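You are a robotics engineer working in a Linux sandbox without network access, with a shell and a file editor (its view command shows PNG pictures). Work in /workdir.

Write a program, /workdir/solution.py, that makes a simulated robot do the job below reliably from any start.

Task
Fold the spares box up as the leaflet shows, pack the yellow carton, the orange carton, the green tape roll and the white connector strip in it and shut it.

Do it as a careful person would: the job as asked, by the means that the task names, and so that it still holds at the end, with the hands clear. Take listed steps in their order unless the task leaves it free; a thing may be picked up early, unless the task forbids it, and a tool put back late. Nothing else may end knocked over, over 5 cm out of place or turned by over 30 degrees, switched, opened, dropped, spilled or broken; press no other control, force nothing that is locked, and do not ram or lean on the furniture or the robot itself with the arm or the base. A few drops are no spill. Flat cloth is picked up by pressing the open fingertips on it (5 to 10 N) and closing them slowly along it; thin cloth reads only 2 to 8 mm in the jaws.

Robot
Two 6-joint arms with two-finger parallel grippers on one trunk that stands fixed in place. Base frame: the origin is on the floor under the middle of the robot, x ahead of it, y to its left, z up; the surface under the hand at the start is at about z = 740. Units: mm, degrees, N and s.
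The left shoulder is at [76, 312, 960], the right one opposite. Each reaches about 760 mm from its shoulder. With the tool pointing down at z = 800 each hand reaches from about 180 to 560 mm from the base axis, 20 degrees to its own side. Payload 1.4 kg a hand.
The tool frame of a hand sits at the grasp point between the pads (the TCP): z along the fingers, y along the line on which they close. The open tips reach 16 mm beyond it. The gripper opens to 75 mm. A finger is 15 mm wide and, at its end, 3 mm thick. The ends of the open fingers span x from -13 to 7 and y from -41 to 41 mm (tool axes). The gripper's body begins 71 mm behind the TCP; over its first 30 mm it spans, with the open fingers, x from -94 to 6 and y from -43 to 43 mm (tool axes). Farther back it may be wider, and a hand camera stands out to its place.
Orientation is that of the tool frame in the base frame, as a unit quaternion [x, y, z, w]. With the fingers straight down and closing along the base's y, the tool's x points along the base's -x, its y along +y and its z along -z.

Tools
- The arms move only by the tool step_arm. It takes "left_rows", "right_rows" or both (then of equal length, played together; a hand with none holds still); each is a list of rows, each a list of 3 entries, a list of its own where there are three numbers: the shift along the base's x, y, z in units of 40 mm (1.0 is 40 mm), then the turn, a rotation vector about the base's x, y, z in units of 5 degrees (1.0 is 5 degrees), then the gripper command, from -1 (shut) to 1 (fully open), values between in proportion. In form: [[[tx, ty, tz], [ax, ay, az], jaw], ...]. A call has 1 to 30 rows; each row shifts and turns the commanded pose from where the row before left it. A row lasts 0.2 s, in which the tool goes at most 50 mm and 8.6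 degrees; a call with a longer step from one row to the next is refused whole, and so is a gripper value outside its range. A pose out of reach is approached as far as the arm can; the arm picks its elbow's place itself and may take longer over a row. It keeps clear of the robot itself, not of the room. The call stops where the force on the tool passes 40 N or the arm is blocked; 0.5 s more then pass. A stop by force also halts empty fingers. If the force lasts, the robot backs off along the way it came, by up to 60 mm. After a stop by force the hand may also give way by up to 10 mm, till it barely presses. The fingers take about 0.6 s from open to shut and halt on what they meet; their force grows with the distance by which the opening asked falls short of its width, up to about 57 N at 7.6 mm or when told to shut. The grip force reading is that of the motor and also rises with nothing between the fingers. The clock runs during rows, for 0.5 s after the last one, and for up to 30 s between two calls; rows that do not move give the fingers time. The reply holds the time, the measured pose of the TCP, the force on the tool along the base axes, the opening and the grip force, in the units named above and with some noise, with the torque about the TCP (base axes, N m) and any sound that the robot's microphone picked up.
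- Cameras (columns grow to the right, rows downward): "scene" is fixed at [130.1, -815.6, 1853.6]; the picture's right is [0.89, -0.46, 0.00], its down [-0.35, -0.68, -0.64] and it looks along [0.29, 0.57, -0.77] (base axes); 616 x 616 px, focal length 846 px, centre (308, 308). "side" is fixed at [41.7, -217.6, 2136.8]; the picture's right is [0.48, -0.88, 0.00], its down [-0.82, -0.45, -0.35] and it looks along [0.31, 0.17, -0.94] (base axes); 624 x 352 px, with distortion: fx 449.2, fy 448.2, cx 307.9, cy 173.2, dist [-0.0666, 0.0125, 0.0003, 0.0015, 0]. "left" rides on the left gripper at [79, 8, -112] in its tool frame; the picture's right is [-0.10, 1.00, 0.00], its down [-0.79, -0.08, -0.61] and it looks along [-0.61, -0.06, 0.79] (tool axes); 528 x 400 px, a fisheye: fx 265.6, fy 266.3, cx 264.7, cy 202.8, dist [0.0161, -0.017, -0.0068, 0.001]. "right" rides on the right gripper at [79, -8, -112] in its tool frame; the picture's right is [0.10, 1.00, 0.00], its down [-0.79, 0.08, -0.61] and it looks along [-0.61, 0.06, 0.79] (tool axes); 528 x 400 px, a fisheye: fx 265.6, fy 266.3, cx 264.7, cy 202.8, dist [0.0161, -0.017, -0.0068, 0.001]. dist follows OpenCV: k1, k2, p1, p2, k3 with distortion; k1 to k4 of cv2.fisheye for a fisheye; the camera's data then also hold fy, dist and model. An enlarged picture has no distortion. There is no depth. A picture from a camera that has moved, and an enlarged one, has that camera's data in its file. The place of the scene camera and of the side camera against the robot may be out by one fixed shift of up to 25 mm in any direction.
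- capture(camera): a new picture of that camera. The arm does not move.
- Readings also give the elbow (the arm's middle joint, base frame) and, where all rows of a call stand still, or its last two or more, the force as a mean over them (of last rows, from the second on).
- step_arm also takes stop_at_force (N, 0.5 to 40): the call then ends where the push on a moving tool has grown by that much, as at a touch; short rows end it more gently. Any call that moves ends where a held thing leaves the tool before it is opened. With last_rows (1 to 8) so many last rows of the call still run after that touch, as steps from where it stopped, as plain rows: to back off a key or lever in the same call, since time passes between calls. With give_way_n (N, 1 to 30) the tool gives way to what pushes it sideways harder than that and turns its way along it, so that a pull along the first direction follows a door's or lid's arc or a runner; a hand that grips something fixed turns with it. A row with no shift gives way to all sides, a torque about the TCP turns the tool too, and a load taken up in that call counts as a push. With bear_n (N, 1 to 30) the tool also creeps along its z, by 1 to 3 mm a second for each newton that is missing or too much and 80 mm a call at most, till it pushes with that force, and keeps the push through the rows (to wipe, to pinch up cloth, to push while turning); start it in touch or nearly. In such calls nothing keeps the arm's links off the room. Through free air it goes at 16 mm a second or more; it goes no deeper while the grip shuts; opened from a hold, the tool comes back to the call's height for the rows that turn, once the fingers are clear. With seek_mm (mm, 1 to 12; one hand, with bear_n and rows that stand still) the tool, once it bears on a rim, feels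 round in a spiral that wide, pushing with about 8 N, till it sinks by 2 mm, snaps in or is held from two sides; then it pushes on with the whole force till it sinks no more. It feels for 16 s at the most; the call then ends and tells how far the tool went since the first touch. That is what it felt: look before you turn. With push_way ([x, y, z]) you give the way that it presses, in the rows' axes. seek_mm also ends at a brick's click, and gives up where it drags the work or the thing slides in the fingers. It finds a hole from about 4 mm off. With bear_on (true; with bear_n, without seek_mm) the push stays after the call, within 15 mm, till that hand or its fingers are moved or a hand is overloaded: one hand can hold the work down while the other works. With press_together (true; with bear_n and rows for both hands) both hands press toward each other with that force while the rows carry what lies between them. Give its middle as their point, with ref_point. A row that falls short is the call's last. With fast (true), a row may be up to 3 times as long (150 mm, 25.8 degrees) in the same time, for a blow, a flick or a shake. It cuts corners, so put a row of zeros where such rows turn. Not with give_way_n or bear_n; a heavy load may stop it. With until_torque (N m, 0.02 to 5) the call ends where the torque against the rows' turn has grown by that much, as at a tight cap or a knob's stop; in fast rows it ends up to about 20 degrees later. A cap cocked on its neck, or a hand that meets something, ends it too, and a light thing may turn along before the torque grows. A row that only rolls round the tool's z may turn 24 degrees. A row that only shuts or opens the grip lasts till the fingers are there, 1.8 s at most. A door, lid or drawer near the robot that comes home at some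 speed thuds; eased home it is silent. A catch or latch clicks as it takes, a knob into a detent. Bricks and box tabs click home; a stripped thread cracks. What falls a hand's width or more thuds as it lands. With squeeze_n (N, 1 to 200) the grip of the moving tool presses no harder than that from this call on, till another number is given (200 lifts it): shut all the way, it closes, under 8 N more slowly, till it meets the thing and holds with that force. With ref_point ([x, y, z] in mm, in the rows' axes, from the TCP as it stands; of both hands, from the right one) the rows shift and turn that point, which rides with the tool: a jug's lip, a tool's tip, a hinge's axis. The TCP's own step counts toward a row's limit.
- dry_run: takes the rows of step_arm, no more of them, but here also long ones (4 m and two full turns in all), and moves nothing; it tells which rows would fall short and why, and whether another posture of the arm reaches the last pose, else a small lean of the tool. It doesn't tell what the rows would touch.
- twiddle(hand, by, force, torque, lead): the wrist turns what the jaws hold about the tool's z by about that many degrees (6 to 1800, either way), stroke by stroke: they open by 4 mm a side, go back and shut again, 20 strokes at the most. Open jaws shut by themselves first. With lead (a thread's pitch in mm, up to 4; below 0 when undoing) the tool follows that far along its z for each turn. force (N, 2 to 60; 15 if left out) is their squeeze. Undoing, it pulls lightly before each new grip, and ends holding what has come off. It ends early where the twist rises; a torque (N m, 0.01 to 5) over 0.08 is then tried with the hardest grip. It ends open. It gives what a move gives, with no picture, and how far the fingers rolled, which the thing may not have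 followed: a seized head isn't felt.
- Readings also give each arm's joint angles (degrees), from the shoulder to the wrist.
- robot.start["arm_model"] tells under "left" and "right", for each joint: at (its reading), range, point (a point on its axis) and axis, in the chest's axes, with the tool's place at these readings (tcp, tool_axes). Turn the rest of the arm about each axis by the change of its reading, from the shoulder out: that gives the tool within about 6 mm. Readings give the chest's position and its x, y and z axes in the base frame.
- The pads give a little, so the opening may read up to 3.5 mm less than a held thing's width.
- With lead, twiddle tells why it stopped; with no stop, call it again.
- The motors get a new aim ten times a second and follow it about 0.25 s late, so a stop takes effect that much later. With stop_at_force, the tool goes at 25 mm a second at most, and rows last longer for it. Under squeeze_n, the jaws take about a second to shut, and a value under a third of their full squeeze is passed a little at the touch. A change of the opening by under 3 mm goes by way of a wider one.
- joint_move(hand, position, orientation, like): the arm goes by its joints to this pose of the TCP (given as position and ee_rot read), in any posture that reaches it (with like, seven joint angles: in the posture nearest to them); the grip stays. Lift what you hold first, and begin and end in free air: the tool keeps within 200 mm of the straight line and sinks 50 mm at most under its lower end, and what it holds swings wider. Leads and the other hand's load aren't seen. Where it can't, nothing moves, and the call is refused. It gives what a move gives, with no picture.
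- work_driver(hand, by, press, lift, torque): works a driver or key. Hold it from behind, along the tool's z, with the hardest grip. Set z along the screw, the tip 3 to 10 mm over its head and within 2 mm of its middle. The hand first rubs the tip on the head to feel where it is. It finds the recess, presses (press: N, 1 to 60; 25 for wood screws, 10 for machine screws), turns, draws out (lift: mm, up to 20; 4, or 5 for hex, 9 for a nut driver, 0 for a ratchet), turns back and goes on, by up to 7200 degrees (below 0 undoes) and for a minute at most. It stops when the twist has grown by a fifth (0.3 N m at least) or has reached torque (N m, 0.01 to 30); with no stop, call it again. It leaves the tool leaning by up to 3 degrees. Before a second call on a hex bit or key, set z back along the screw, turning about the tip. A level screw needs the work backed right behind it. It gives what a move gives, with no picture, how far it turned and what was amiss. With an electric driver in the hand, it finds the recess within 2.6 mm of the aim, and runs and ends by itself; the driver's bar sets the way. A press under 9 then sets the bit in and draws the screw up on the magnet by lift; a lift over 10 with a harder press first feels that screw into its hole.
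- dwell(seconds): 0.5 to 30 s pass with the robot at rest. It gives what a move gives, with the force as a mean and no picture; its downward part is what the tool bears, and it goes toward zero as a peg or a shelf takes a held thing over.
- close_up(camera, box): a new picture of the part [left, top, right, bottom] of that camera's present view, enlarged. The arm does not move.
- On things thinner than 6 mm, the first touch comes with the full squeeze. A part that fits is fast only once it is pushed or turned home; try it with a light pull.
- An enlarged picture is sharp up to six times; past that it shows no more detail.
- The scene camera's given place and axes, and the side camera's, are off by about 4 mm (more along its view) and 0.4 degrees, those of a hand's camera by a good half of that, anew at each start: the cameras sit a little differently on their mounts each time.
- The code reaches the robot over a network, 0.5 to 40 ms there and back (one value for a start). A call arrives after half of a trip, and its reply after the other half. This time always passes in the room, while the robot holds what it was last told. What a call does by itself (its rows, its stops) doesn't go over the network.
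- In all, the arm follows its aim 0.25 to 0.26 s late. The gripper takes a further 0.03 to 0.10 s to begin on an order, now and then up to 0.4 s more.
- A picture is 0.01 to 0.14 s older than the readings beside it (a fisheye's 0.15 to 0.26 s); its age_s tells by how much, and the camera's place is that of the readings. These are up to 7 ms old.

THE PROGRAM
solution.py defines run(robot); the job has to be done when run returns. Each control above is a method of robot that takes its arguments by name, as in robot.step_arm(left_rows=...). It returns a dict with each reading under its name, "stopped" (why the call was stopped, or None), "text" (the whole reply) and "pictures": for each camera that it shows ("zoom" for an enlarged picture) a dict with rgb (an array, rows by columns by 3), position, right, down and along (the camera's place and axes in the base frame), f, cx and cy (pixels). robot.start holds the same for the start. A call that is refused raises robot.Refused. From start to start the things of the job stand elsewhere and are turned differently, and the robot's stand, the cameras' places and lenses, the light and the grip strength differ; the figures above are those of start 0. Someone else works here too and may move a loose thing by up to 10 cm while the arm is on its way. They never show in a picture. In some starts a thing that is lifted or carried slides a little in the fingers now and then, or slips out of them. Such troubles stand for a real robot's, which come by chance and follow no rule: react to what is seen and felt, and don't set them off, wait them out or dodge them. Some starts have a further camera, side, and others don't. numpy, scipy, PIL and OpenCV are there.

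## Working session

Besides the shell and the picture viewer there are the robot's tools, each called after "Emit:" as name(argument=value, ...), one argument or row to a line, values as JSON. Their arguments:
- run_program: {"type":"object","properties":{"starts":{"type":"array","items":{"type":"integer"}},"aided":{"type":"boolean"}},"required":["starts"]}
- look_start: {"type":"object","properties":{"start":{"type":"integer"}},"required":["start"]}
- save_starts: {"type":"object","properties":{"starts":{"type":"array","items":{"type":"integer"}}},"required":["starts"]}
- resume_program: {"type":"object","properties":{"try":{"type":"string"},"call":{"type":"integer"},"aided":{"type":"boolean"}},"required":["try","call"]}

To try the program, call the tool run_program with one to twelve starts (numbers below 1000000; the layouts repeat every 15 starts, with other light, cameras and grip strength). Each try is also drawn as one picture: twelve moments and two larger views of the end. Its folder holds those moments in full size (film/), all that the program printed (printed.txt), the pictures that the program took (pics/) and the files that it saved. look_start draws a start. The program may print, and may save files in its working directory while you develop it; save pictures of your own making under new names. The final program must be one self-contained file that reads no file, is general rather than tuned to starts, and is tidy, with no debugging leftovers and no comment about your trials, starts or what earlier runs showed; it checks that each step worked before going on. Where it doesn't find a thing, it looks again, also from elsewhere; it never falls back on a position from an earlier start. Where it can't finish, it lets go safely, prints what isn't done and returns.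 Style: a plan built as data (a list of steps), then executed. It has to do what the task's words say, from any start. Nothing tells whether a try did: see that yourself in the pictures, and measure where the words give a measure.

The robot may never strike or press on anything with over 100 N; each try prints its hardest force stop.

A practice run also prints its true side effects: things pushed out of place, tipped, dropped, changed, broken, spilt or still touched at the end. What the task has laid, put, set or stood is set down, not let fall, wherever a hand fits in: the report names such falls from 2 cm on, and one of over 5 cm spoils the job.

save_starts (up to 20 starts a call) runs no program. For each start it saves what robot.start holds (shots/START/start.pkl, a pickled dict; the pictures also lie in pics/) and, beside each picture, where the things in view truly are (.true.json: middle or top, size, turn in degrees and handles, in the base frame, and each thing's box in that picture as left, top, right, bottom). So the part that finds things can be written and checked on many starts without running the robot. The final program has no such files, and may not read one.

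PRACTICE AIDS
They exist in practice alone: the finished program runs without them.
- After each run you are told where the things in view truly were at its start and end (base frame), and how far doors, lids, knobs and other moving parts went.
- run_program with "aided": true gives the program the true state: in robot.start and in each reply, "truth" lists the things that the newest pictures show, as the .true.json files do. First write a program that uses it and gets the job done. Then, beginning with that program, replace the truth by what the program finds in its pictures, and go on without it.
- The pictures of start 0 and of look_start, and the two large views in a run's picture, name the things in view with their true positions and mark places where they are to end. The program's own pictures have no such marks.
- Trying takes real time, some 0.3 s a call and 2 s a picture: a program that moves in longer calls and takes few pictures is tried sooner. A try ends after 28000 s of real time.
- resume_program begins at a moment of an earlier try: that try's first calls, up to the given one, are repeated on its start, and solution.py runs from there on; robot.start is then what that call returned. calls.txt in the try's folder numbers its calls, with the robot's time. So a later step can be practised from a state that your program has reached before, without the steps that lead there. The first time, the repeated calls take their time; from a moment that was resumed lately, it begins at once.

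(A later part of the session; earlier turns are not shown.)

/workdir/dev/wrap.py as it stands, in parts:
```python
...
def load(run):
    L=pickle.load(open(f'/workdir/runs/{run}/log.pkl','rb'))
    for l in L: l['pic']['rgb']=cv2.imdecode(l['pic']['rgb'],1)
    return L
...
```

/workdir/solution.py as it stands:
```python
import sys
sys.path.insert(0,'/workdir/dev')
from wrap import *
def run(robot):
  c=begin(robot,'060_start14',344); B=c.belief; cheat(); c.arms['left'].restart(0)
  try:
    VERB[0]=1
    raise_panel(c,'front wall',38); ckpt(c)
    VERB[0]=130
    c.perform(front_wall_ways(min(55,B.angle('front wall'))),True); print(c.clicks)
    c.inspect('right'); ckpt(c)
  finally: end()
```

```bash
cd /workdir; cat src/60_cell.py src/70_folds.py src/80_steps.py
```

```text
# ---------------------------------------------------------------- the workplace

# A leg is a run of poses in the box frame, the options to move with, and a pause after it.
# A way is one manner of doing something with one hand; its first pose lies in free air.
Leg = namedtuple('Leg', 'poses options pause', defaults=({}, 0))
Way = namedtuple('Way', 'merit legs touches')
Choice = namedtuple('Choice', 'hand way hold')
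SETTLE = -1
HOLD_FORCE = 14


class Cell:
    """The robot with all that it knows of the table."""

    def __init__(self, robot):
        self.robot = robot
        self.belief = Belief()
        self.arms = {hand: Arm(self, hand, robot.start) for hand in SIDE}
        self.obstacles = np.array([[2000.0, 0, 0, 1]])
        self.holder = None
        self.clicks = 0

    def call(self, name, **arguments):
        reply = getattr(self.robot, name)(**arguments)
        self.clicks += 'click' in reply['text']
        if 'left_position' in reply:
            for arm in self.arms.values():
                arm.read(reply)
        return reply

    # ------------------------------------------------------------ looking

    def picture(self, hand):
        picture = self.call('capture', camera=hand)['pictures'][hand]
        return View(picture, hand, self.arms[hand].motors, self.arms[hand].way)

    def look(self, hand, loose=()):
        """Whether the blank, and each loose panel, is found from where the hand is."""
        view = self.picture(hand)
        if not self.belief.update(view, loose):
            return False
        found, due = self.belief.support(view) @ CARRIED
        return all(found[NUMBER[name]] >= max(6, 0.5 * due[NUMBER[name]]) for name in loose)

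    def viewpoints(self, hand, point):
        """Poses from which the hand's camera sees the point, the nearest first."""
        rot = self.arms[hand].goal.rot
        now = wrap(atan(-rot[1, 0], -rot[0, 0]) - bearing(hand, point))
        for roll in (np.clip(now, -100, 100), 0, 75, -75):
            pose = Pose(point, rz(bearing(hand, point) + roll) @ DOWN, JAW_OPEN)
            with contextlib.suppress(Failed):
                pose = raised(hand, pose, self.safe_height() + 10)
                self.arms[hand].route(pose, self.safe_height())
                yield pose

    def inspect(self, hand, *loose):
        """Find the box anew after it was handled, and the angles of the named panels."""
        rims = rim_points(self.belief.frames())
        point = rims[NUMBER[loose[0] if loose else 'base']].mean(0)
        for pose in self.viewpoints(hand, point):
            self.arms[hand].travel(pose)
            self.belief.expect_place(self.belief.place, 14)
            if self.look(hand, loose):
                return
        raise Failed('the box is not to be seen')

    # ------------------------------------------------------------ room to move

    def safe_height(self):
        return max(np.vstack(rim_points(self.belief.frames()))[:, 2].max() - TABLE, 35) + 40

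    def room_for(self, hand, pose):
        balls = arm_balls(hand, inverse(hand, pose.tip, pose.rot)[0], pose.gap)
        return shelf_clearance(balls) > 3 and clearance(balls, self.arms[OTHER[hand]].balls()) > 10

    def fits(self, place):
        return 370 < place[0] < 480 and -300 < place[1] < -250 and abs(place[2]) < 20

    def _sweep(self, hand, poses, frames, touches, need):
        """Least margin of the arm in the poses and the balls that it fills; None if too tight."""
        postures, least = [], 30
        for pose in poses:
            q, margin = inverse(hand, pose.tip, pose.rot)
            least = min(least, margin)
            if least < need:
                return None
            postures.append((q, pose.gap))
        balls = np.vstack([arm_balls(hand, *posture) for posture in postures])
        body = balls[balls[:, 3] > FINGER_BALLS[0, 3]]
        raised_balls = balls[balls[:, 2] > TABLE + 18]
        others = [name not in touches for name in PANELS]
        least = min(least, shelf_clearance(balls), clearance(balls, self.obstacles),
                    (body[:, 2] - body[:, 3]).min() - TABLE,
                    panel_clearance(frames, body)[others].min() + 4,
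                    panel_clearance(frames, raised_balls)[others].min() * 2 + need)
        return (least, balls) if least >= need else None

    def _holds(self, hand, place):
        """Poses in which shut fingers pin down a panel that lies flat."""
        rots, _ = self.belief.frames()
        spots = {'lid': (190, 245), 'base': (0,), 'front wall': (-110,), 'inner wall': (-160,)}
        for (lean, aside), name, roll in itertools.product(
                ((15, 0), (30, 0), (15, 25), (30, 25), (42, 0), (42, 20), (55, 0)), spots,
                (0, 85, -85)):
            for v in spots[name] if rots[NUMBER[name]][2, 2] > cos(5) else ():
                tip = np.array([*place[:2], TABLE + CARD + 2]) + rz(place[2])[:, 1] * v
                yield Pose(tip, rz(bearing(hand, tip)) @ ry(-lean) @ rx(-aside * SIDE[hand])
                           @ rz(roll) @ DOWN, 0)

    def _best(self, ways, place, held, need):
        """The best choice of hand, way and hold with the box at that place, or None."""
        frames, found = panel_frames(place, self.belief.angles), []
        for hand, way in itertools.product(SIDE, ways):
            ends = way.legs[0].poses[:1] + [leg.poses[-1] for leg in way.legs]
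            sweep = self._sweep(hand, (placed(pose, place) for pose in ends), frames,
                                way.touches, need)
            if sweep:
                found.append((way.merit + sweep[0] - 20 * (hand == self.holder), hand, way, sweep[1]))
        for _, hand, way, balls in sorted(found, key=lambda entry: -entry[0])[:4]:
            if not held:
                return Choice(hand, way, None)
            other = self.arms[OTHER[hand]]
            if self.holder == other.hand and clearance(balls, other.balls()) > 25:
                return Choice(hand, way, other.goal)
            for hold in self._holds(other.hand, place):
                sweep = self._sweep(other.hand, [hold], frames, (), need + 4)
                if sweep and clearance(balls, sweep[1]) > 30 + need:
                    return Choice(hand, way, hold)
        return None

    # ------------------------------------------------------------ acting on the box

    def hold(self, hand, pose):
        arm = self.arms[hand]
        arm.travel(pose._replace(tip=pose.tip + 12 * UP))
        arm.work(pose, pose._replace(force=-HOLD_FORCE * UP), speed=15)
        self.holder = hand

    def let_go(self):
        if self.holder:
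            arm, self.holder = self.arms[self.holder], None
            light = arm.goal._replace(force=np.zeros(3))
            arm.work(light, light._replace(tip=light.tip + 25 * UP), speed=40)
            arm.park()

    def approach(self, choice):
        """Bring the hands into place. False if the box turns out to be elsewhere."""
        arm, other = self.arms[choice.hand], self.arms[OTHER[choice.hand]]
        place = self.belief.place
        if choice.hold is not other.goal:
            if self.holder or choice.hold:
                self.arms[OTHER[self.holder or other.hand]].park()
            self.let_go()
            if choice.hold:
                self.hold(other.hand, choice.hold)
            else:
                other.park()
        arm.travel(placed(choice.way.legs[0].poses[0], place))
        self.belief.expect_place(place, 5)
        if not self.look(arm.hand):
            self.inspect(arm.hand)
            return False
        return length((self.belief.place - place) * (1, 1, 3)) < 20

    def follow(self, hand, legs, place):
        arm = self.arms[hand]
        for leg in legs:
            arm.work(*(placed(pose, place) for pose in leg.poses), **leg.options)
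            if leg.pause == SETTLE:
                arm.settle()
            elif leg.pause:
                self.call('dwell', seconds=leg.pause)

    def perform(self, ways, held=False):
        """Do one of the ways, first moving the box if none is open. Gives the choice made."""
        for _ in range(6):
            choice = self._best(ways, self.belief.place, held, 5)
            if choice is None:
                self._make_room(ways, held)
            elif self.approach(choice):
                self.follow(choice.hand, choice.way.legs, self.belief.place)
                return choice
        raise Failed('the box does not come within reach')

    def _make_room(self, ways, held):
        """Slide the box to the nearest place at which one of the ways is open."""
        start = self.belief.place
        steps = np.array(list(itertools.product(range(-160, 101, 20), range(-150, 151, 25),
                                                range(-48, 49, 8))))
        for step in sorted(steps, key=lambda step: length(step * (1, 1, 2.5))):
            goal = start + step
            if self.fits(goal) and self._best(ways, goal, held, 10):
                choice = self._best(slide_ways(self.belief, goal), start, False, 4)
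                if choice:
                    if self.approach(choice):
                        self.follow(choice.hand, choice.way.legs, self.belief.place)
                        self.belief.expect_place(goal, 8)
                        self.inspect(choice.hand, *choice.way.touches[:1])
                    return
        raise Failed('there is no place for the box from which the step can be done')


# ---------------------------------------------------------------- ways to fold

SIZE = {'left side': 48, 'right side': 48, 'left lid wing': 40.5, 'right lid wing': 40.5,
        'lid flap': 39, 'inner wall': 45.3, 'front wall': 56}
PRESS = 19
CREEP = 12  # seconds for which a fold is held so that it sets
FULL = {'squeeze_n': 200}
TOP = 135


def springs_back_to(angle):
    return 0.62 * angle - 4


class Site:
    """Frame on the table under a crease: x outward across it, y along it, z up."""

    def __init__(self, name, facing, along=0, lean=0):
        panel = PANELS[name]
        self.axes = rz(atan(*panel.outward[::-1]))
        self.origin = np.array([*panel.crease, 0]) + self.axes[:, 1] * along
        self.facing, self.lean = facing, lean

    def pose(self, out, up, tilt, gap, shift=0, press=0, at=0):
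        """The hand with its jaws across the crease and its top leaning outward by tilt.

        The point (out, up) lies on the line of the fingertips, shift outward of their middle;
        the hand presses down on the point of that line that lies at outward of their middle.
        """
        rot = self.axes @ ry(tilt) @ rx(self.lean) @ rz(-90 * self.facing) @ DOWN
        tip = self.origin + self.axes @ [out, 0, up] - rot[:, 1] * self.facing * shift
        return Pose(tip, rot, gap, -press * UP, at * self.facing)

    def pinning(self, pin, roll, gap, press=PRESS, up=2):
        """The inner fingertip stands so far inside the crease and the hand rolls inward on it."""
        return self.pose(-pin, up, -roll, gap, -gap / 2, press, -gap / 2)


def lift_edge(site, size, angle, roll):
    """Pinch a low panel between its edge and its crease and roll it up.

    The outer fingertip stays on the table until the inner one has slid to the crease.
    """
    span = size * cos(angle)

    def beyond(out, up, tilt, gap=JAW_OPEN, press=0):
        return site.pose(span + out, up, tilt, gap, gap / 2, press)

    clear = 5 + angle / 10
    gaps = np.arange(span + 3, JAW_OPEN - 2.5, 3.2)[::-1]
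    slide = [beyond(np.interp(gap, (62 - angle / 2, JAW_OPEN), (-4, clear)), -1, atan(CARD, gap),
                    gap, 13) for gap in gaps]
    pinch = [beyond(-4, -1, tilt, span + 1, press) for tilt, press in ((3, 15), (2, 17), (0.5, PRESS))]
    pinch += [site.pinning(0, part, span - 2, PRESS * min(1, 1.4 - part / 80))
              for part in (2, 5, 8, *range(12, roll, 5), roll)]
    opening = [site.pinning(0, min(roll, part), gap, 6) for part, gap in
               zip(np.linspace(roll, 36, 5), np.linspace(span - 2, size + 14, 5))]
    return [Leg([beyond(clear, 16 + size * sin(angle), 4), beyond(clear, 4, 4)], {}, SETTLE),
            Leg([beyond(clear, -1, 3.5), beyond(clear, -1, 2.5, press=13)] + slide,
                {'speed': 12, **FULL}),
            Leg([pose._replace(gap=span - 12) for pose in pinch], {'squeeze_n': 16}, CREEP / 2),
            Leg(opening + [site.pinning(1, min(roll, 36), size + 14, 0, 8), site.pinning(22, min(roll, 36) * 0.8, size + 14, 0, 45)])]


def bend_over(site, size, angle, tilt, roll):
    """Take a raised panel flat between the pads and bend it past upright."""
    depth = min((size * sin(angle) - 2 - 13 * sin(abs(site.lean))) / cos(tilt), size - 15)
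    skew = depth * cos(angle + tilt) / sin(angle + tilt)
    clear = np.interp(angle, (15, 60), (5, 18))

    def at(fold, lean, gap, deeper=0, shift=0, press=0):
        return site.pose(size * cos(fold) - (depth + deeper) * sin(lean),
                         size * sin(fold) + CARD / 2 - (depth + deeper) * cos(lean),
                         lean, gap, shift, press)

    wide, rest = skew + clear + 18, max(angle, springs_back_to(90 + roll)) + 8
    shut = [at(angle, tilt, gap, 1, max(skew / 2, gap / 2 - clear * gap / wide))
            for gap in [*np.linspace(wide, 0, 6), 0, 0]]
    bend = ([at(90 - tilt, tilt, 0)]
            + [at(fold, 90 - fold, 0, press=5) for fold in np.linspace(90 - tilt, 90 + roll, 10)[1:]])
    back = [at(fold, 90 - fold, 0, press=2) for fold in np.linspace(90 + roll, rest, 6)]
    return [Leg([at(angle, tilt, wide, deeper, wide / 2 - clear) for deeper in (-depth - 16, -depth - 6)],
                {}, SETTLE),
            Leg(shut, {'speed': 40, **FULL}),
            Leg(bend, {'speed': 40}, CREEP),
            Leg(back + [at(rest, 90 - rest, gap) for gap in (5, 10, 20, 40)]
                + [at(rest, 90 - rest, 40, -depth - 14)])]


def raise_ways(name, angle):
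    """Ways to bring a side, wing, flap or the inner wall further up."""
    size, ways = SIZE[name], []
    spread = 18 if 'wing' in name or 'wall' in name else 45
    carried = [other for other in PANELS if _hangs_on(other, name)]
    for facing, along in itertools.product((1, -1), (0, spread, -spread)):
        if name == 'front wall':
            along, carried = 18 * facing, carried + ['left front ear', 'right front ear']
        for roll in (26, 32, 40, 48, 56) if angle < 45 else ():
            legs = lift_edge(Site(name, facing, along), size, max(angle, 0), roll)
            ways.append(Way(3 * roll - abs(along) / 10, legs, carried))
        tilts = {min(limit, max(0, slope - angle)) for slope in (52, 65, 85) for limit in (8, 50)}
        rolls = (48, 54, 60) if name == 'inner wall' else (30, 36, 42, 48)
        for tilt, roll, lean in itertools.product(tilts, rolls, (0, 22, -22)):
            if name != 'front wall' and angle + tilt > 51 and size * sin(angle) > 8 + abs(lean) / 3:
                legs = bend_over(Site(name, facing, along, lean), size, angle, tilt, roll)
                ways.append(Way(100 + 4 * roll + tilt / 2 - abs(along) / 10 - abs(lean) / 2, legs, carried))
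    return ways


def ear_ways(belief, name):
    """Ways to take an ear between the pads and turn it about its crease."""
    panel, ways = PANELS[name], []
    side, angle = panel.parent, belief.angle(name)
    upward = np.array([np.sign(panel.crease[0]), 0, 0])
    outward = np.array([*panel.outward, 0.0])

    def at(fold, lean, gap, height=24, skew=0):
        angles = belief.angles
        angles[[NUMBER[side], NUMBER[name]]] = lean, fold
        rots, shifts = panel_frames((0, 0, 0), angles)
        rot, shift = rots[NUMBER[name]], shifts[NUMBER[name]] - TABLE * UP
        point = (np.array([PANELS[side].crease[0], panel.crease[1], 0]) + upward * height
                 + outward * (32 + 8 * facing))
        axes = np.array([outward * facing, np.cross(outward * facing, upward), -upward]).T
        return Pose(rot @ point + shift, rot @ turn(crease_axis(panel) * skew) @ axes, gap)

    rest = springs_back_to(TOP)
    for facing, skew, lean in itertools.product((1, -1), (0, 25), (82, 92)):
        first = angle + skew
        shut = [at(angle + skew * part, lean, 40 * (1 - part), 24, skew * (1 - part))
                for part in (0.25, 0.5, 0.75, 1, 1, 1)]
        ways.append(Way(-skew / 5 - lean / 2, [
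            Leg([at(angle, lean, 40, height, skew) for height in (62, 24)], {'speed': 60}),
            Leg(shut + [at(fold, 88, 0) for fold in np.linspace(first, (first + TOP) / 2, 6)], FULL),
            Leg([at(fold, 88, 0) for fold in np.linspace((first + TOP) / 2, TOP + 4, 6)], {}, CREEP),
            Leg([at(fold, 88, 0) for fold in np.linspace(TOP, rest + 12, 5)]
                + [at(rest + 5, 86, gap) for gap in (8, 16, 30, 40)] + [at(rest + 5, lean, 40, 66)])],
            [name, side]))
    return ways


def front_wall_ways(angle):
    """Ways to push the front wall up with one finger and roll the inner wall in with the other."""
    ways = []
    for facing, tilt in itertools.product((1, -1), (46, 54)):
        site = Site('front wall', facing)

        def at(out, up, lean, gap=JAW_OPEN, push=0, press=0):
            pose = site.pose(out, up, lean, gap, gap / 2, press, -gap / 2)
            return pose._replace(force=pose.force - push * site.axes[:, 0])

        lift = [at(42 * cos(fold) + 1.4 * sin(fold), 40 * sin(fold), tilt, push=push)
                for fold, push in zip(np.linspace(angle, 90, 5), np.linspace(1, 4, 5))]
        roll = [at(1.4, up, tilt * part, *rest) for up, part, *rest in (
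            (40, 1, 65, 4), (40, 1, 55, 4), (40, 1, 45, 4), (37, 0.7, 42, 4, 3), (33, 0.4, 38, 4, 10),
            (28, 0.1, 34, 3, 17), (21, 0, 30, 2, 20), (18, 0, 26, 1, 18), (20, 0, 22, 1, 12), (26, 0, 18, 1, 8))]

        def rock(roll, lever):
            return site.pose(-8.4, 33, -roll, 9 + roll / 4, -4.5 - roll / 8, min(14, 2 * roll), -lever)._replace(gap=0)

        ways.append(Way(tilt, [
            Leg([at(60, 72, tilt), at(60, 40 * sin(angle), tilt)], {'speed': 60}, SETTLE),
            Leg(lift + roll[:6], {'speed': 25, 'spin': 20, **FULL}),
            Leg(roll[6:], {'speed': 25, 'spin': 20}),
            Leg([at(1.4, 30, 0, gap, 0, 4) for gap in (14, 14, 10.5, 10.5)], {}, 1),
            Leg([rock(0, 0)] * 3, {}, 1),
            *[Leg([rock(r - 4, 100), rock(r, 110)], {}, 1) for r in (8, 16, 24)],
            Leg([rock(10, 0), rock(0, 0), at(1.4, 33, 0, 20), at(10, 33, 0, 36), at(10, 75, 0, 36)])],
            ['front wall', 'wall top', 'inner wall', 'left front ear', 'right front ear']))
    return ways


def slide_ways(belief, goal):
    """Ways to slide the box to a place: by a standing side, or under a fingertip."""
    start, ways = belief.place, []
    step = np.r_[(rz(-start[2]) @ (goal - start))[:2], goal[2] - start[2]]

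    def along_the_way(pose, part=1.0):
        pose = placed(pose, step * part)
        return pose._replace(tip=pose.tip - TABLE * UP)

    for name, facing, along in itertools.product(('left side', 'right side'), (1, -1), (0, 35, -35)):
        angle, site = belief.angle(name), Site(name, facing, along)
        for lean in (max(angle, 75), 90) if angle > 55 else ():
            def at(radius, gap):
                return site.pose(radius * cos(lean), radius * sin(lean) + 1.4, 90 - lean, gap)
            ways.append(Way(20 - abs(along) / 10 - abs(lean - angle) / 3, [
                Leg([at(64, 44), at(24, 44)], {'speed': 60}),
                Leg([at(24, gap) for gap in (30, 20, 10, 0, 0, 0)]
                    + [along_the_way(at(25, 0), part) for part in np.linspace(0, 1, 8)],
                    {'speed': 70, 'spin': 20, **FULL}),
                Leg([along_the_way(at(*values)) for values in ((25, 10), (25, 44), (64, 44))])],
                [name]))
    return ways


# ---------------------------------------------------------------- the steps

def raise_panel(cell, name, least):
    """Fold a panel up until it stays at that angle or more."""
    for _ in range(6):
        angle = cell.belief.angle(name)
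        if angle >= least:
            return
        hand = cell.perform(raise_ways(name, angle)).hand
        cell.belief.expect_angle(name, min(2.5 * angle + 12, 80), 10)
        cell.inspect(hand, name)
    raise Failed(f'the {name} does not stay up')


def fold_ear(cell, name, least):
    """Turn an ear in, while the other hand holds the blank, until it stays there."""
    for _ in range(4):
        if cell.belief.angle(name) >= least:
            return
        hand = cell.perform(ear_ways(cell.belief, name), held=True).hand
        side = PANELS[name].parent
        cell.belief.expect_angle(side, cell.belief.angle(side), 4)
        cell.belief.expect_angle(name, 80, 10)
        cell.inspect(hand, name)
    raise Failed(f'the {name} does not stay in')
```

```bash
cd /workdir; cat dev/wrap.py dev/mock.py dev/sheet.py dev/build.py; ls shots/14 shots/14/pics; cat shots/14/pics/*scene*.true.json | head -c 3500
```

```text
import sys,pickle,os,time
sys.path.insert(0,'/workdir/dev')
import main
from main import *
np.set_printoptions(precision=1,suppress=True,linewidth=200)
LOG=[]; CK={}; TR={}; FRESH={}
short=lambda n:''.join(w[0] for w in n.split())
def note(r):
    if 'truth' in r:
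        FRESH.clear(); FRESH.update({t['name'].replace('spares box ',''):t for t in r['truth']}); TR.update(FRESH)
_call=Cell.call
def call(s,name,**k):
    F0=getattr(s,'F',None); r=_call(s,name,**k); s.n=getattr(s,'n',0)+1; note(r); s.last=r if name!='capture' and name!='close_up' else None; s.last and s.last.pop('pictures',0); s.F={h:np.array(r.get(h+'_force',[0,0,0])) for h in SIDE}
    if name in('capture','close_up'): s.lastpic=r['pictures'].get(k['camera'])
    else:
        x=[l for l in r['text'].split('\n') if not l.startswith(('left_','right_','chest','time')) and 'joints allow' not in l and 'stops so far' not in l and 'stopped in' not in l]
        if x or r['stopped']: print('   !!',s.n,(r['stopped'] or '').replace('stopped in ','').replace(' hand)',')').split(';')[0].split('(the read')[0].replace('the force on the tool passed its limit at','force')[:70],x or '',*((F0[s.holder],s.F[s.holder]) if s.holder and r['stopped'] else ()))
    return r
Cell.call=call
def draw(rgb,B,v,S=1):
    im=cv2.resize(rgb[...,::-1],None,fx=S,fy=S,interpolation=cv2.INTER_CUBIC); B.aim(v); o=B.outline(v)
    if len(o.panel):
        f=v.edge_strength(o.pixels,o.normals,1).max(1)>.09
        for p,k in zip(o.pixels,f): cv2.circle(im,tuple(int(x) for x in ((p+.5)*S-.5)*16),20,(255,255,0) if k else (0,0,255),-1,cv2.LINE_AA,4)
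    return im
_pic=Cell.picture
def picture(s,h):
    v=_pic(s,h); v.n=s.n; v.pic=s.lastpic; del s.lastpic
    if not MOCK: LOG.append(dict(n=s.n,pic=dict(v.pic,rgb=cv2.imencode('.png',v.pic['rgb'])[1]),hand=h,motors=v.motors,way=v.way,belief=pickle.dumps(s.belief),truth=dict(FRESH)))
    return v
Cell.picture=picture
_upd=Belief.update; MOCK=[]
def update(s,v,loose=()):
    if MOCK: return True
    ok=_upd(s,v,loose); LOG and LOG[-1].update(loose=loose)
    if hasattr(v,'n'):
        cv2.imwrite(f'v{v.n:04d}_{v.hand[0]}.jpg',draw(v.pic['rgb'],s,v)); s.sup=s.support(v).sum(1)
        if not ok: print('   NOFIT',v.n,s.sup)
    return ok
Belief.update=update
def ckpt(c,tag=''):
    r=c.robot; c.robot=None; CK[c.n]=pickle.dumps((c,TR)); c.robot=r; print('CK',c.n,tag)
def begin(robot,run=None,n=None):
    if run:
        old=pickle.load(open(f'/workdir/runs/{run}/ck.pkl','rb')); CK.update({k:v for k,v in old.items() if k<=n}); c,t=pickle.loads(old[n]); TR.update(t); c.robot=robot; c.belief.heeded=np.ones(15,bool); [a.__dict__.setdefault('asked_gap',a.goal.gap) for a in c.arms.values()]
    else: c=Cell(robot); c.n=0
    robot.cell=c; note(robot.start); return c
def end(): pickle.dump(CK,open('ck.pkl','wb')); pickle.dump(LOG,open('log.pkl','wb'))
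def state(c,t='',names=None):
    B=c.belief; b=FRESH.get('spares box')
    print(c.n,t,'%d,%d,%d'%tuple(B.place.round()),'/%d,%d,%d t%d'%(*b['centre'][:2],b['yaw'],b['tilt']) if b else '',' '.join('%s=%d/%s'%(short(n),round(B.angle(n)),'%d'%round(FRESH[n]['now']) if n in FRESH else '?') for n in (names or PANELS) if names or abs(B.angle(n))>3 or abs(FRESH.get(n,{}).get('now',0))>3),getattr(B,'sup',''))
def shot(c,tag,P=None,rad=170,cam='scene'):
    if MOCK: return
    import mot
    p=c.fixed[cam]; P=np.r_[c.belief.place[:2],770] if P is None else P
    r=c.call('close_up',camera=cam,box=[int(x) for x in mot.zbox(p,P,rad)]); cv2.imwrite(f'v{c.n:04d}_s{tag}.jpg',r['pictures']['zoom']['rgb'][...,::-1])
def load(run):
    L=pickle.load(open(f'/workdir/runs/{run}/log.pkl','rb'))
    for l in L: l['pic']['rgb']=cv2.imdecode(l['pic']['rgb'],1)
    return L
VERB=[0]
_follow=Cell.follow
def follow(s,h,legs,place):
    out=[]
    for leg in legs:
        _follow(s,h,[leg],place); a=s.arms[h]; d=(a.pose().tip-a.goal.tip)@rz(place[2])
        if leg.pause!=SETTLE: out.append('g%.0f%s'%(a.gap,'(%d,%d,%d)'%tuple(d.round()) if VERB[0] else '')+''.join(' %s%.0f'%(short(n),FRESH[n]['now']) for n in getattr(s,'watch',[]) if n in FRESH))
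        if VERB[0]>1: shot(s,'leg',a.goal.tip,VERB[0])
    print(s.n,' ',h[0],' | '.join(out))
Cell.follow=follow
_appr=Cell.approach
def approach(s,ch):
    s.watch=[n for n in ch.way.touches if n==ch.way.touches[0] or 'ear' not in n or VERB[0]>1]; s.watch=s.watch+['wall top','front wall']*(s.watch==['inner wall'])+['left side','right side']*(VERB[0]>0); r=_appr(s,ch); return r
Cell.approach=approach
_insp=Cell.inspect
def inspect(s,h,*loose): _insp(s,h,*loose); state(s,'seen',list(loose) or ['lid'])
Cell.inspect=inspect
_look=Cell.look
Cell.look=lambda s,h,loose=():(_look(s,h,loose) or bool(MOCK))
def init(c):
    b=TR['spares box']; c.belief.expect_place([*b['centre'][:2],b['yaw']],8); c.fixed={k:c.robot.start['pictures'][k] for k in ('scene','side')}
    for h in ('right','left'):
        a=c.arms[h]; p=c.belief.place
        for y,r in ((-40,50),(120,-50)) if h=='right' else ((260,-60),(230,10)):
            a.travel(raised(h,Pose(np.array([p[0]-40,p[1]+y,850]),rz(r)@DOWN,75),0)); c.look(h)
        a.park()
    state(c,'init')
def sync(c,sp=1.5):
    if MOCK: return
    for n in list(PANELS)[1:]:
        if n in FRESH: c.belief._reset(6+NUMBER[n],FRESH[n]['now'],sp)
def cheat():
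    def look(s,h,loose=()):
        v=s.picture(h); sync(s); LOG and LOG[-1].update(all=dict(TR)); s.belief.update(v); LOG and LOG[-1].update(loose=loose); return True
    Cell.look=look
import sys,os,json,glob,runpy; sys.path.insert(0,'/workdir/dev')
import build; build.build()
import wrap as W
from wrap import *
W.MOCK.append(1)
class Mock:
    class Refused(Exception): pass
    def __init__(s,st):
        s.start=pickle.load(open(f'/workdir/shots/{st}/start.pkl','rb')); T={}
        for f in glob.glob(f'/workdir/shots/{st}/pics/*.true.json'):
            for t in json.load(open(f))['things']: T[t['name']]=t
        s.start['truth']=list(T.values())
    def step_arm(s,**k):
        r=dict(stopped=None,text='time')
        for h,a in s.cell.arms.items():
            q=inverse(h,a.goal.tip,a.goal.rot)[0]; q=q-s.cell.belief.joint_error(h,forward(h,q),a.way); c=forward(h,q)
            r.update({h+'_joint angles':np.insert(q,2,0),h+'_position':c.tip-c.rot@TIP,h+'_finger_gap':a.goal.gap or s.zero,h+'_force':[0,0,0],h+'_gripper_force':0})
        return r
    zero=50
    def dwell(s,**k): return s.step_arm()
    def capture(s,camera): return dict(s.step_arm(),pictures=s.start['pictures'])
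os.makedirs('/tmp/mock',exist_ok=True); os.chdir('/tmp/mock')
runpy.run_path('/workdir/solution.py')['run'](Mock(int(sys.argv[1]))); print('MOCK OK')
import sys,glob,cv2,numpy as np,os
# sheet.py [run] [pattern] [cols] [size]
run=sys.argv[1] if len(sys.argv)>1 and sys.argv[1]!='-' else os.path.basename(sorted(glob.glob('/workdir/runs/*'))[-1])
pat=sys.argv[2] if len(sys.argv)>2 else '*'; cols=int(sys.argv[3]) if len(sys.argv)>3 else 4; S=int(sys.argv[4]) if len(sys.argv)>4 else 400
fs=sorted(set(sum([glob.glob(f'/workdir/runs/{run}/v{p}.jpg') for p in pat.split(',')],[]))); ims=[cv2.imread(f) for f in fs]
H=max(int(S*i.shape[0]/i.shape[1]) for i in ims); cols=min(cols,len(fs))
W=np.zeros(((len(fs)+cols-1)//cols*H,cols*S,3),'u1')
for k,(f,i) in enumerate(zip(fs,ims)):
    i=cv2.resize(i,(S,int(S*i.shape[0]/i.shape[1])),interpolation=cv2.INTER_AREA); i=(255*(i/255.)**.75).astype('u1')
    cv2.putText(i,(f.split('/')[-2].split('start')[-1]+':' if '*' in run else '')+os.path.basename(f)[1:-4],(3,14),0,.45,(0,255,255),1); W[k//cols*H:k//cols*H+i.shape[0],k%cols*S:k%cols*S+S]=i
cv2.imwrite('/workdir/dev/a.png',W); print(len(fs),W.shape)
import glob
def build():
    s=''.join(open(f).read() for f in sorted(glob.glob('/workdir/src/*.py'))).rstrip()+'\n'
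    open('/workdir/dev/main.py','w').write(s); return s
if __name__=='__main__': print(len(build().split('\n')),'lines')
shots/14:
pics
start.pkl

shots/14/pics:
000_left.json
000_left.png
000_left.true.json
000_right.json
000_right.png
000_right.true.json
000_scene.json
000_scene.png
000_scene.true.json
000_side.json
000_side.png
000_side.true.json
{"time_s": 0.0, "things": [{"name": "spares box", "centre": [443.0, -263.0, 741.0], "size": [173.0, 163.0, 3.0], "yaw": -14.0, "tilt": 0, "foot_top_z": [740.0, 743.0], "box": [241, 354, 398, 478]}, {"name": "yellow carton", "centre": [357.0, 113.0, 749.0], "size": [52.0, 34.0, 19.0], "yaw": 131.0, "tilt": 0, "foot_top_z": [740.0, 759.0], "box": [140, 254, 179, 281]}, {"name": "spares box inside", "top": [443.0, -261.0, 743.0], "size": [146.0, 126.0], "yaw": -14.0}, {"name": "orange carton", "centre": [723.0, 91.0, 749.0], "size": [58.0, 30.0, 18.0], "yaw": -16.0, "tilt": 0, "foot_top_z": [740.0, 758.0], "box": [336, 201, 368, 222]}, {"name": "green tape roll", "centre": [465.0, 114.0, 749.0], "size": [47.0, 47.0, 19.0], "yaw": 155.0, "tilt": 0, "foot_top_z": [740.0, 759.0], "box": [205, 234, 228, 260]}, {"name": "white connector strip", "centre": [542.0, 188.0, 748.0], "size": [60.0, 20.0, 17.0], "yaw": -163.0, "tilt": 0, "foot_top_z": [740.0, 757.0], "box": [226, 201, 256, 218]}, {"name": "brass thumb nut", "centre": [355.0, 515.0, 747.0], "size": [20.0, 20.0, 14.0], "yaw": -90.0, "tilt": 0, "foot_top_z": [740.0, 754.0], "box": [87, 152, 99, 163]}, {"name": "spares box left side", "centre": [335.0, -236.0, 741.0], "moves": "turns", "axis": [0.24, 0.97, 0.0], "pivot": [359.0, -242.0, 741.0], "now": 0.0, "shut_open": [90.0, 0.0], "box": [208, 379, 266, 485]}, {"name": "rusty burr", "centre": [355.0, 425.0, 755.0], "size": [27.0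, 27.0, 30.0], "yaw": -90.0, "tilt": 0, "foot_top_z": [740.0, 770.0], "box": [99, 166, 114, 185]}, {"name": "ring burr", "centre": [355.0, 590.0, 752.0], "size": [48.0, 39.0, 25.0], "yaw": -90.0, "tilt": 0, "foot_top_z": [740.0, 765.0], "box": [72, 133, 94, 149]}, {"name": "coffee grinder", "centre": [495.0, 515.0, 808.0], "size": [115.0, 150.0, 136.0], "yaw": -90.0, "tilt": 0, "foot_top_z": [740.0, 876.0], "box": [120, 128, 198, 160]}, {"name": "spares box left back ear", "centre": [361.0, -134.0, 741.0], "handles": [[375.0, -117.0, 741.0]], "moves": "turns", "axis": [0.97, -0.24, 0.0], "pivot": [354.0, -160.0, 741.0], "now": 0.0, "shut_open": [90.0, 0.0], "box": [206, 351, 240, 386]}, {"name": "spares box back wall", "centre": [468.0, -160.0, 741.0], "moves": "turns", "axis": [0.97, -0.24, 0.0], "pivot": [462.0, -184.0, 741.0], "now": -0.0, "shut_open": [90.0, 0.0], "box": [236, 330, 358, 377]}, {"name": "spares box left front ear", "centre": [309.0, -341.0, 741.0], "handles": [[313.0, -365.0, 741.0]], "moves": "turns", "axis": [-0.97, 0.24, 0.0], "pivot": [316.0, -312.0, 741.0], "now": -0.0, "shut_open": [90.0, 0.0], "box": [230, 475, 274, 527]}, {"name": "spares box front wall", "centre": [417.0, -366.0, 741.0], "moves": "turns", "axis": [-0.97, 0.24, 0.0], "pivot": [423.0, -342.0, 741.0], "now": -0.0, "shut_open": [90.0, 0.0], "box": [267, 446, 413, 514]}, {"name": "new burr", "centre": [400.0, 355.0, 755.0], "size": [27.0, 27.0, 30.0], "yaw": -90.0, "tilt": 0, "foot_top_z": [740.0, 770.0], "box": [132, 177, 147, 197]}]}
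```

View /workdir/start0/pics/000_scene.png

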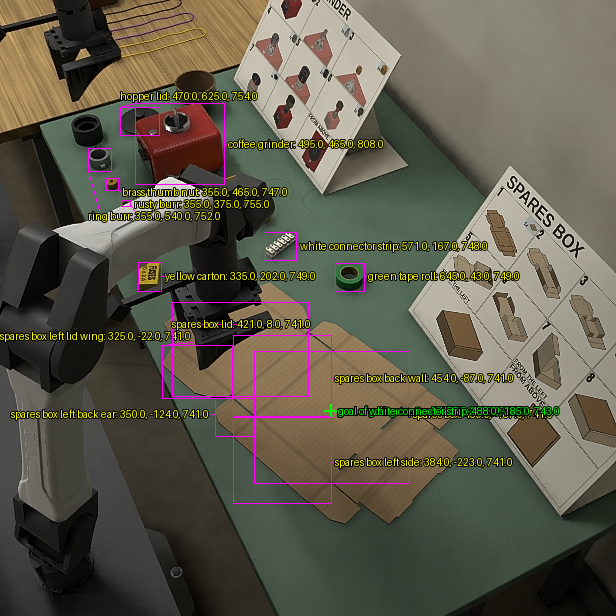

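```bash
cd /workdir; python3 dev/sheet.py 061_start14 '*leg*' 4 400; cat runs/061_start14/printed.txt; ls runs/061_start14; python3 - <<'E'
import json,glob
T={}
for f in glob.glob('/workdir/shots/14/pics/*.true.json'):
    for t in json.load(open(f))['things']: T[t['name']]=t
for n,t in T.items():
    if 'moves' in t: print(n,t.get('shut_open'),t.get('handles'),t['centre'],t['pivot'])
E
```

```text
9 (1200, 1600, 3)
359   r g57(3,1,-3) fw25 wt47 iw58 ls78 rs80 | g41(6,8,-8) fw86 wt39 iw53 ls79 rs80 | g70(0,0,-2) fw46 wt40 iw59 ls78 rs80
361 seen 485,-252,-15 /487,-251,-15 t0 fw=46/46 [127. 190.]
CK 361 
   !! 372 row 30 (right): the held thing left the tool  [0 0 0] [ 2.  -0.6  3.3]
   !! 373 row 7 (right): the held thing left the tool  [ 2.  -0.6  3.3] [ 1.1 -0.7 -0.2]
   !! 374 row 3 (right): the held thing left the tool  [ 1.1 -0.7 -0.2] [-1.5  1.3 -0.3]
   !! 377 row 8 (right): the held thing left the tool  [0 0 0] [-0.1 -0.1 -0.4]
397   r g37(-5,2,-17) fw88 wt43 iw98 lfe89 ls86 rs86 | g18(-6,1,-23) fw90 wt55 iw113 lfe90 ls88 rs88 | g10(-7,-2,-16) fw90 wt60 iw119 lfe90 ls88 rs88 | g8(-7,-3,-11) fw90 wt60 iw120 lfe90 ls88 rs88 | g9(-8,-6,-18) fw90 wt65 iw115 lfe90 ls88 rs88 | g9(-5,-2,-8) fw91 wt66 iw114 lfe90 ls88 rs88 | g10(-2,5,3) fw91 wt67 iw113 lfe90 ls88 rs88 | g36(0,1,0) fw78 wt42 iw74 lfe88 ls86 rs86
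0
399 seen 494,-255,-15 /493,-251,-15 t0 l=0/0 [171. 217.]
CK 399 
calls.txt
ck.pkl
film
film.png
log.pkl
pics
printed.txt
solution.py
v0347_r.jpg
v0361_r.jpg
v0366_r.jpg
v0371_sleg.jpg
v0376_sleg.jpg
v0379_sleg.jpg
v0382_sleg.jpg
v0385_sleg.jpg
v0388_sleg.jpg
v0391_sleg.jpg
v0394_sleg.jpg
v0397_sleg.jpg
v0399_r.jpg
spares box left side [90.0, 0.0] None [335.0, -236.0, 741.0] [359.0, -242.0, 741.0]
spares box left back ear [90.0, 0.0] [[375.0, -117.0, 741.0]] [361.0, -134.0, 741.0] [354.0, -160.0, 741.0]
spares box back wall [90.0, 0.0] None [468.0, -160.0, 741.0] [462.0, -184.0, 741.0]
spares box left front ear [90.0, 0.0] [[313.0, -365.0, 741.0]] [309.0, -341.0, 741.0] [316.0, -312.0, 741.0]
spares box front wall [90.0, 0.0] None [417.0, -366.0, 741.0] [423.0, -342.0, 741.0]
```

View /workdir/dev/a.png

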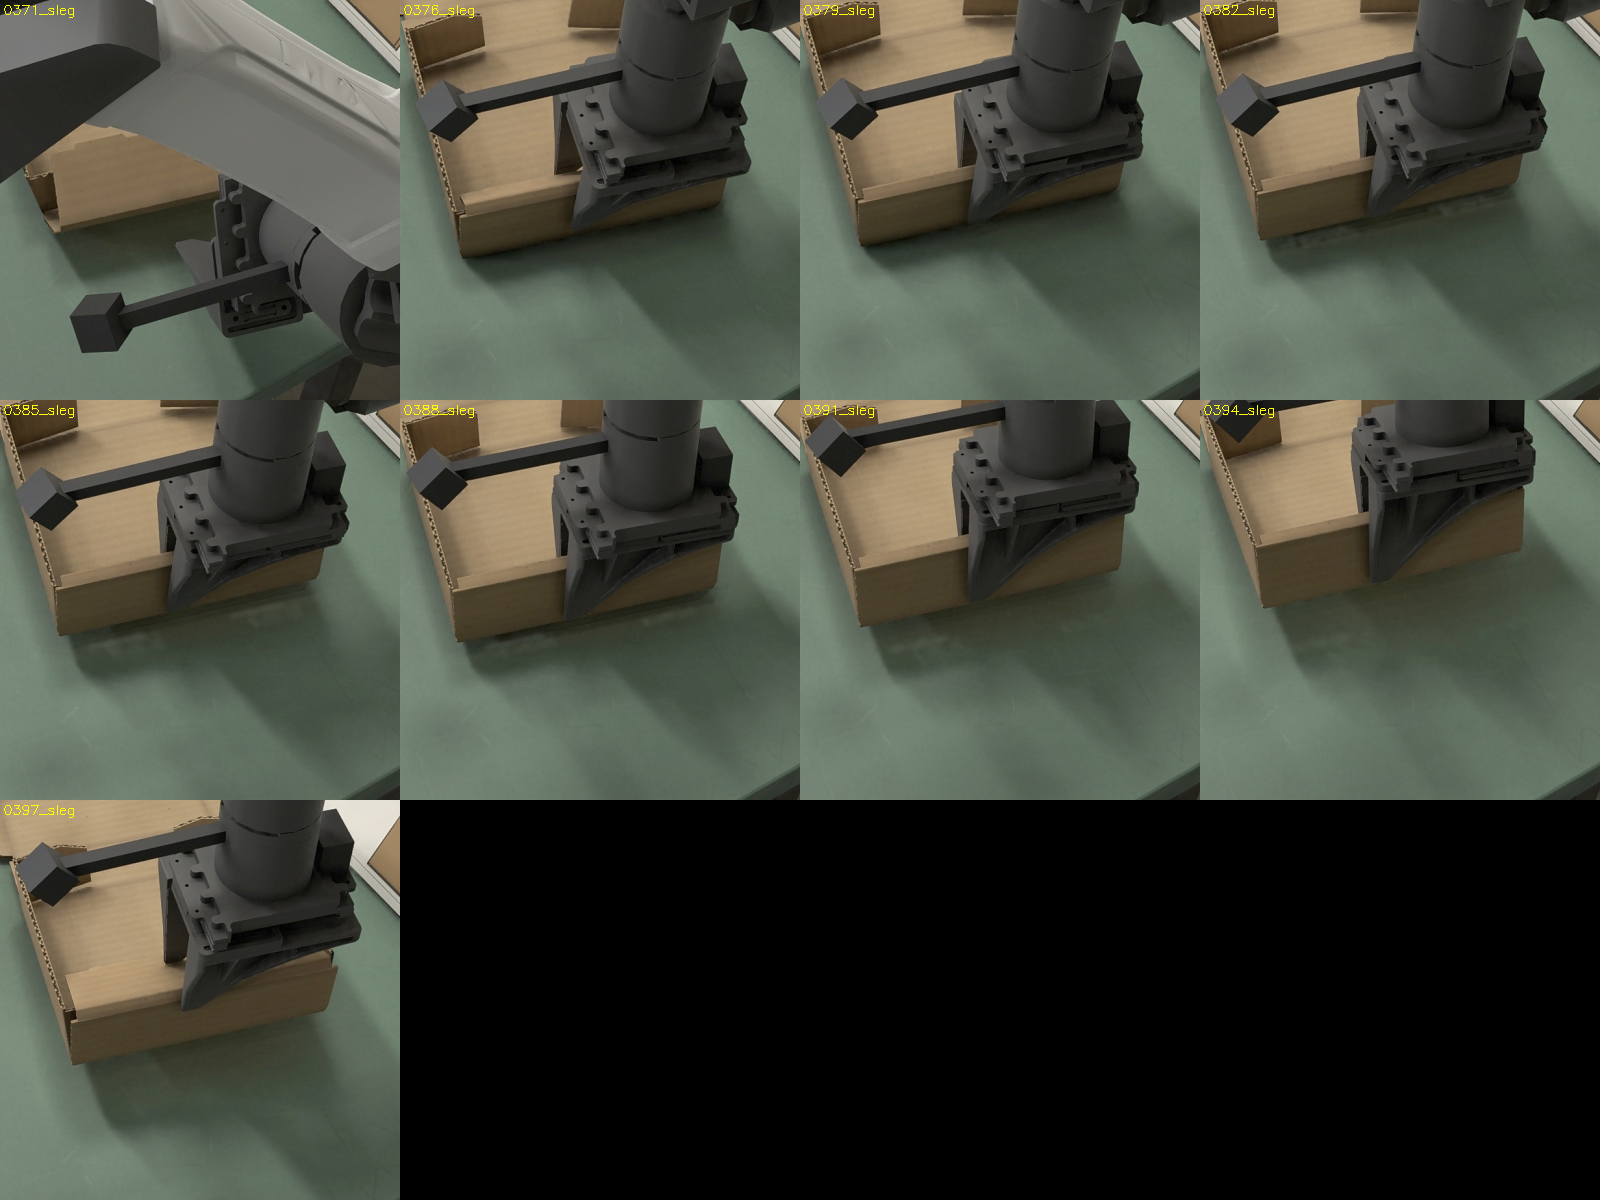

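```bash
cd /workdir; grep -n -A32 "def pull_over" /tmp/src_old1/70_folds.py | head -50; for r in 052 053 054 055 056 057 058 059 060; do echo "== $r"; sed -n '5,$p' runs/${r}_start14/solution.py | cut -c1-170 | head -0; cut -c1-230 runs/${r}_start14/printed.txt | grep -v '^CK' | tail -7; done
```

```text
59:def pull_over(site, size, roll, angle):
60-    """Pin the card inside the crease and draw a raised panel on with the other finger.
61-
62-    A low panel is only rolled higher, with its edge caught on the finger; a steep one slides
63-    up the finger and is bent past upright. Gives the legs and the angle that they reach.
64-    """
65-    pin = min(size + 8, JAW_OPEN - 6 - size * cos(angle))
66-    depth = size * sin(angle)
67-    rolls = np.linspace(0, roll, 8)
68-    slopes = [math.asin(min(1, (depth + pin * sin(r)) / size)) / RAD for r in rolls]
69-    draw = [site.pinning(pin, r, pin * cos(r) + size * cos(slope) - 2)
70-            for r, slope in zip(rolls, slopes)]
71-    draw = [pose._replace(gap=pose.gap - 8 * (angle < 40)) for pose in draw]
72-    legs = [Leg([site.pinning(pin, 3, JAW_OPEN, 0, up) for up in (depth + 14, 8)], {}, SETTLE),
73-            Leg([site.pinning(pin, 0, JAW_OPEN, press) for press in (0, PRESS)], {'speed': 15}),
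74-            Leg(draw[:1] * 4 + draw, {'squeeze_n': 20}, CREEP / 2)]
75-    reached = roll + slopes[-1]
76-    if slopes[-1] > 42:
77-        bend = [site.pinning(pin, roll, pin * cos(roll) + size * cos(slope))
78-                for slope in np.linspace(min(90, slopes[-1] + 15), 90, 5)]
79-        for reached in np.linspace(90 + roll, TOP, 8)[1:]:
80-            out, _, up = ry(-reached) @ [pin * sin(roll), 0, -CARD / 2] + (pin, 0, -CARD / 2)
81-            bend.append(site.pinning(pin, atan(up, out), math.hypot(out, up)))
82-        legs[2:] = [legs[2]._replace(pause=0), Leg(bend, FULL, CREEP)]
83-    gaps = np.linspace(legs[-1].poses[-1].gap, JAW_OPEN, 8)
84-    opening = [site.pinning(pin, r, gap, 7) for r, gap in zip(np.linspace(roll, 18, 8), gaps)]
85-    return legs + [Leg(opening + [site.pinning(pin, 15, JAW_OPEN, 0, size + 5)])], reached
86-
87-
88-def raise_ways(name, angle):
89-    """Ways to bring a side, wing, flap or the inner wall further up."""
90-    size, ways = SIZE[name.split()[-1]], []
91-    spread = 18 if 'wing' in name or 'wall' in name else 45
== 052
197 seen 476,-269,-15 /474,-267,-14 t0 iw=20/20 [142. 185.]
211   r g46 iw21 | g34 iw64 | g60 iw31
213 seen 477,-268,-15 /475,-266,-14 t0 iw=29/31 [148. 206.]
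222   r g2 iw38 | g2 iw145 | g40 iw87
224 seen 476,-278,-15 /474,-276,-14 t0 iw=83/87 [140. 220.]
247   r g75(9,-34,-15) fw8 wt1 iw86 lfe82 rfe83 | g45(13,-26,-12) fw11 wt1 iw86 lfe82 rfe83 | g35(15,-28,1) fw13 wt2 iw87 lfe82 rfe83 | g15(12,-29,1) fw13 wt5 iw89 lfe82 rfe83 | g2(10,-33,-2) fw11 wt8 iw80 lfe82 rfe83 | g36(1,-14,
0 [('front wall', 2.0), ('wall top', 1.4), ('inner wall', 86.5), ('back wall', -0.1), ('lid', 0.1), ('lid flap', 0.6), ('right side', 80.2), ('right front ear', 82.8), ('right back ear', 78.8), ('right lid wing', 0.5), ('left side
== 053
    ~~~~~~~~~~~^^^^^^^^^^^^^^^^^^^
  File "/workdir/dev/main.py", line 1178, in raise_panel
    hand = cell.perform(raise_ways(name, angle)).hand
           ~~~~~~~~~~~~^^^^^^^^^^^^^^^^^^^^^^^^^
  File "/workdir/dev/main.py", line 957, in perform
    raise Failed('the box does not come within reach')
main.Failed: the box does not come within reach
== 054
238   r g62 fw0 wt2 iw99 | g51 fw49 wt6 iw101 | g71 fw22 wt2 iw87
240 seen 473,-275,-15 /474,-275,-14 t0 fw=22/22 [136. 227.]
254   r g57 fw24 wt1 iw87 | g43 fw80 wt1 iw87 | g71 fw45 wt1 iw87
256 seen 473,-274,-15 /475,-274,-14 t0 fw=46/45 [160. 218.]
279   r g75(-4,-1,-5) fw85 wt1 iw84 lfe92 rfe88 | g46(-3,3,-1) fw86 wt0 iw82 lfe89 rfe89 | g35(-1,4,21) fw92 wt4 iw88 lfe96 rfe96 | g15(-3,3,39) fw90 wt3 iw93 lfe94 rfe94 | g0(-2,-4,40) fw86 wt4 iw98 lfe89 rfe89 | g36(0,-2,-4) fw5
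0
281 seen 476,-277,-15 /476,-274,-14 t0 l=0/0 [226. 288.]
== 055
279   r g74(-4,-2,-5) fw82 wt1 iw85 lfe89 rfe88 | g45(-2,2,1) fw83 wt0 iw82 lfe88 rfe88 | g38(-1,-1,15) fw92 wt6 iw92 lfe97 rfe96 | g25(-4,2,19) fw90 wt15 iw119 lfe90 rfe90 | g8(-4,-1,20) fw91 wt56 iw122 lfe90 rfe90 | g36(1,-2,-4)
0
281 seen 476,-277,-15 /475,-274,-14 t0 l=0/0 [201. 292.]
== 056
  File "solution.py", line 7, in run
    raise_panel(c,'wall top',72); ckpt(c)
    ~~~~~~~~~~~^^^^^^^^^^^^^^^^^
  File "/workdir/dev/main.py", line 1179, in raise_panel
    raise Failed(f'the {name} does not stay up')
main.Failed: the wall top does not stay up
== 057
  File "solution.py", line 9, in run
    raise_panel(c,'front wall',40); ckpt(c)
    ~~~~~~~~~~~^^^^^^^^^^^^^^^^^^^
  File "/workdir/dev/main.py", line 1186, in raise_panel
    raise Failed(f'the {name} does not stay up')
main.Failed: the front wall does not stay up
== 058
   !! 289 row 29 (right): the held thing left the tool 
   !! 294 row 2 (right): force 40 N  
   !! 295 row 7 (right): the held thing left the tool 
313   r g37(-2,3,-6) fw91 wt28 iw102 lfe92 rfe92 ls83 | g20(-8,2,12) fw89 wt44 iw115 lfe90 rfe90 ls86 | g11(-6,-4,-4) fw90 wt55 iw121 lfe90 rfe90 ls88 | g8(-5,-4,-4) fw91 wt57 iw122 lfe90 rfe90 ls88 | g9(-1,1,-4) fw91 wt59 iw121 l
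0
315 seen 473,-296,-16 /473,-294,-15 t0 l=0/0 [212. 244.]
== 059
184   r g65(-3,-1,-4) wt2 iw2 ls77 rs80 | g62(-3,-3,-3) wt3 iw3 ls77 rs80 | g60(-3,-6,-3) wt2 iw0 ls77 rs80 | g54(2,-3,-4) wt2 iw0 ls77 rs80 | g50(0,-1,-5) wt2 iw0 ls77 rs81 | g50(-5,2,-6) wt1 iw0 ls77 rs92 | g49(-2,7,-6) wt1 iw0 
186 seen 467,-270,-14 /466,-268,-13 t0 wt=1/1 [168. 230.]
== 060
   !! 317  ['left hand out of reach, approached as far as the arm can: row 3 (row 3: the arm is stretched; short by 13.0 mm and 1.0 degrees)']
342   r g3(-8,-4,-9) fw27 wt32 iw34 lfe77 ls78 rs80 | g3(-9,-9,-26) fw10 wt59 iw35 lfe77 ls78 rs80 | g3(-9,-9,-26) fw11 wt66 iw36 lfe77 ls78 rs80 | g3(-9,-8,-27) fw12 wt72 iw36 lfe77 ls78 rs80 | g3(-8,-6,-28) fw12 wt79 iw36 lfe77 
0
344 seen 487,-254,-15 /487,-249,-15 t0 l=0/? [219. 281.]
```

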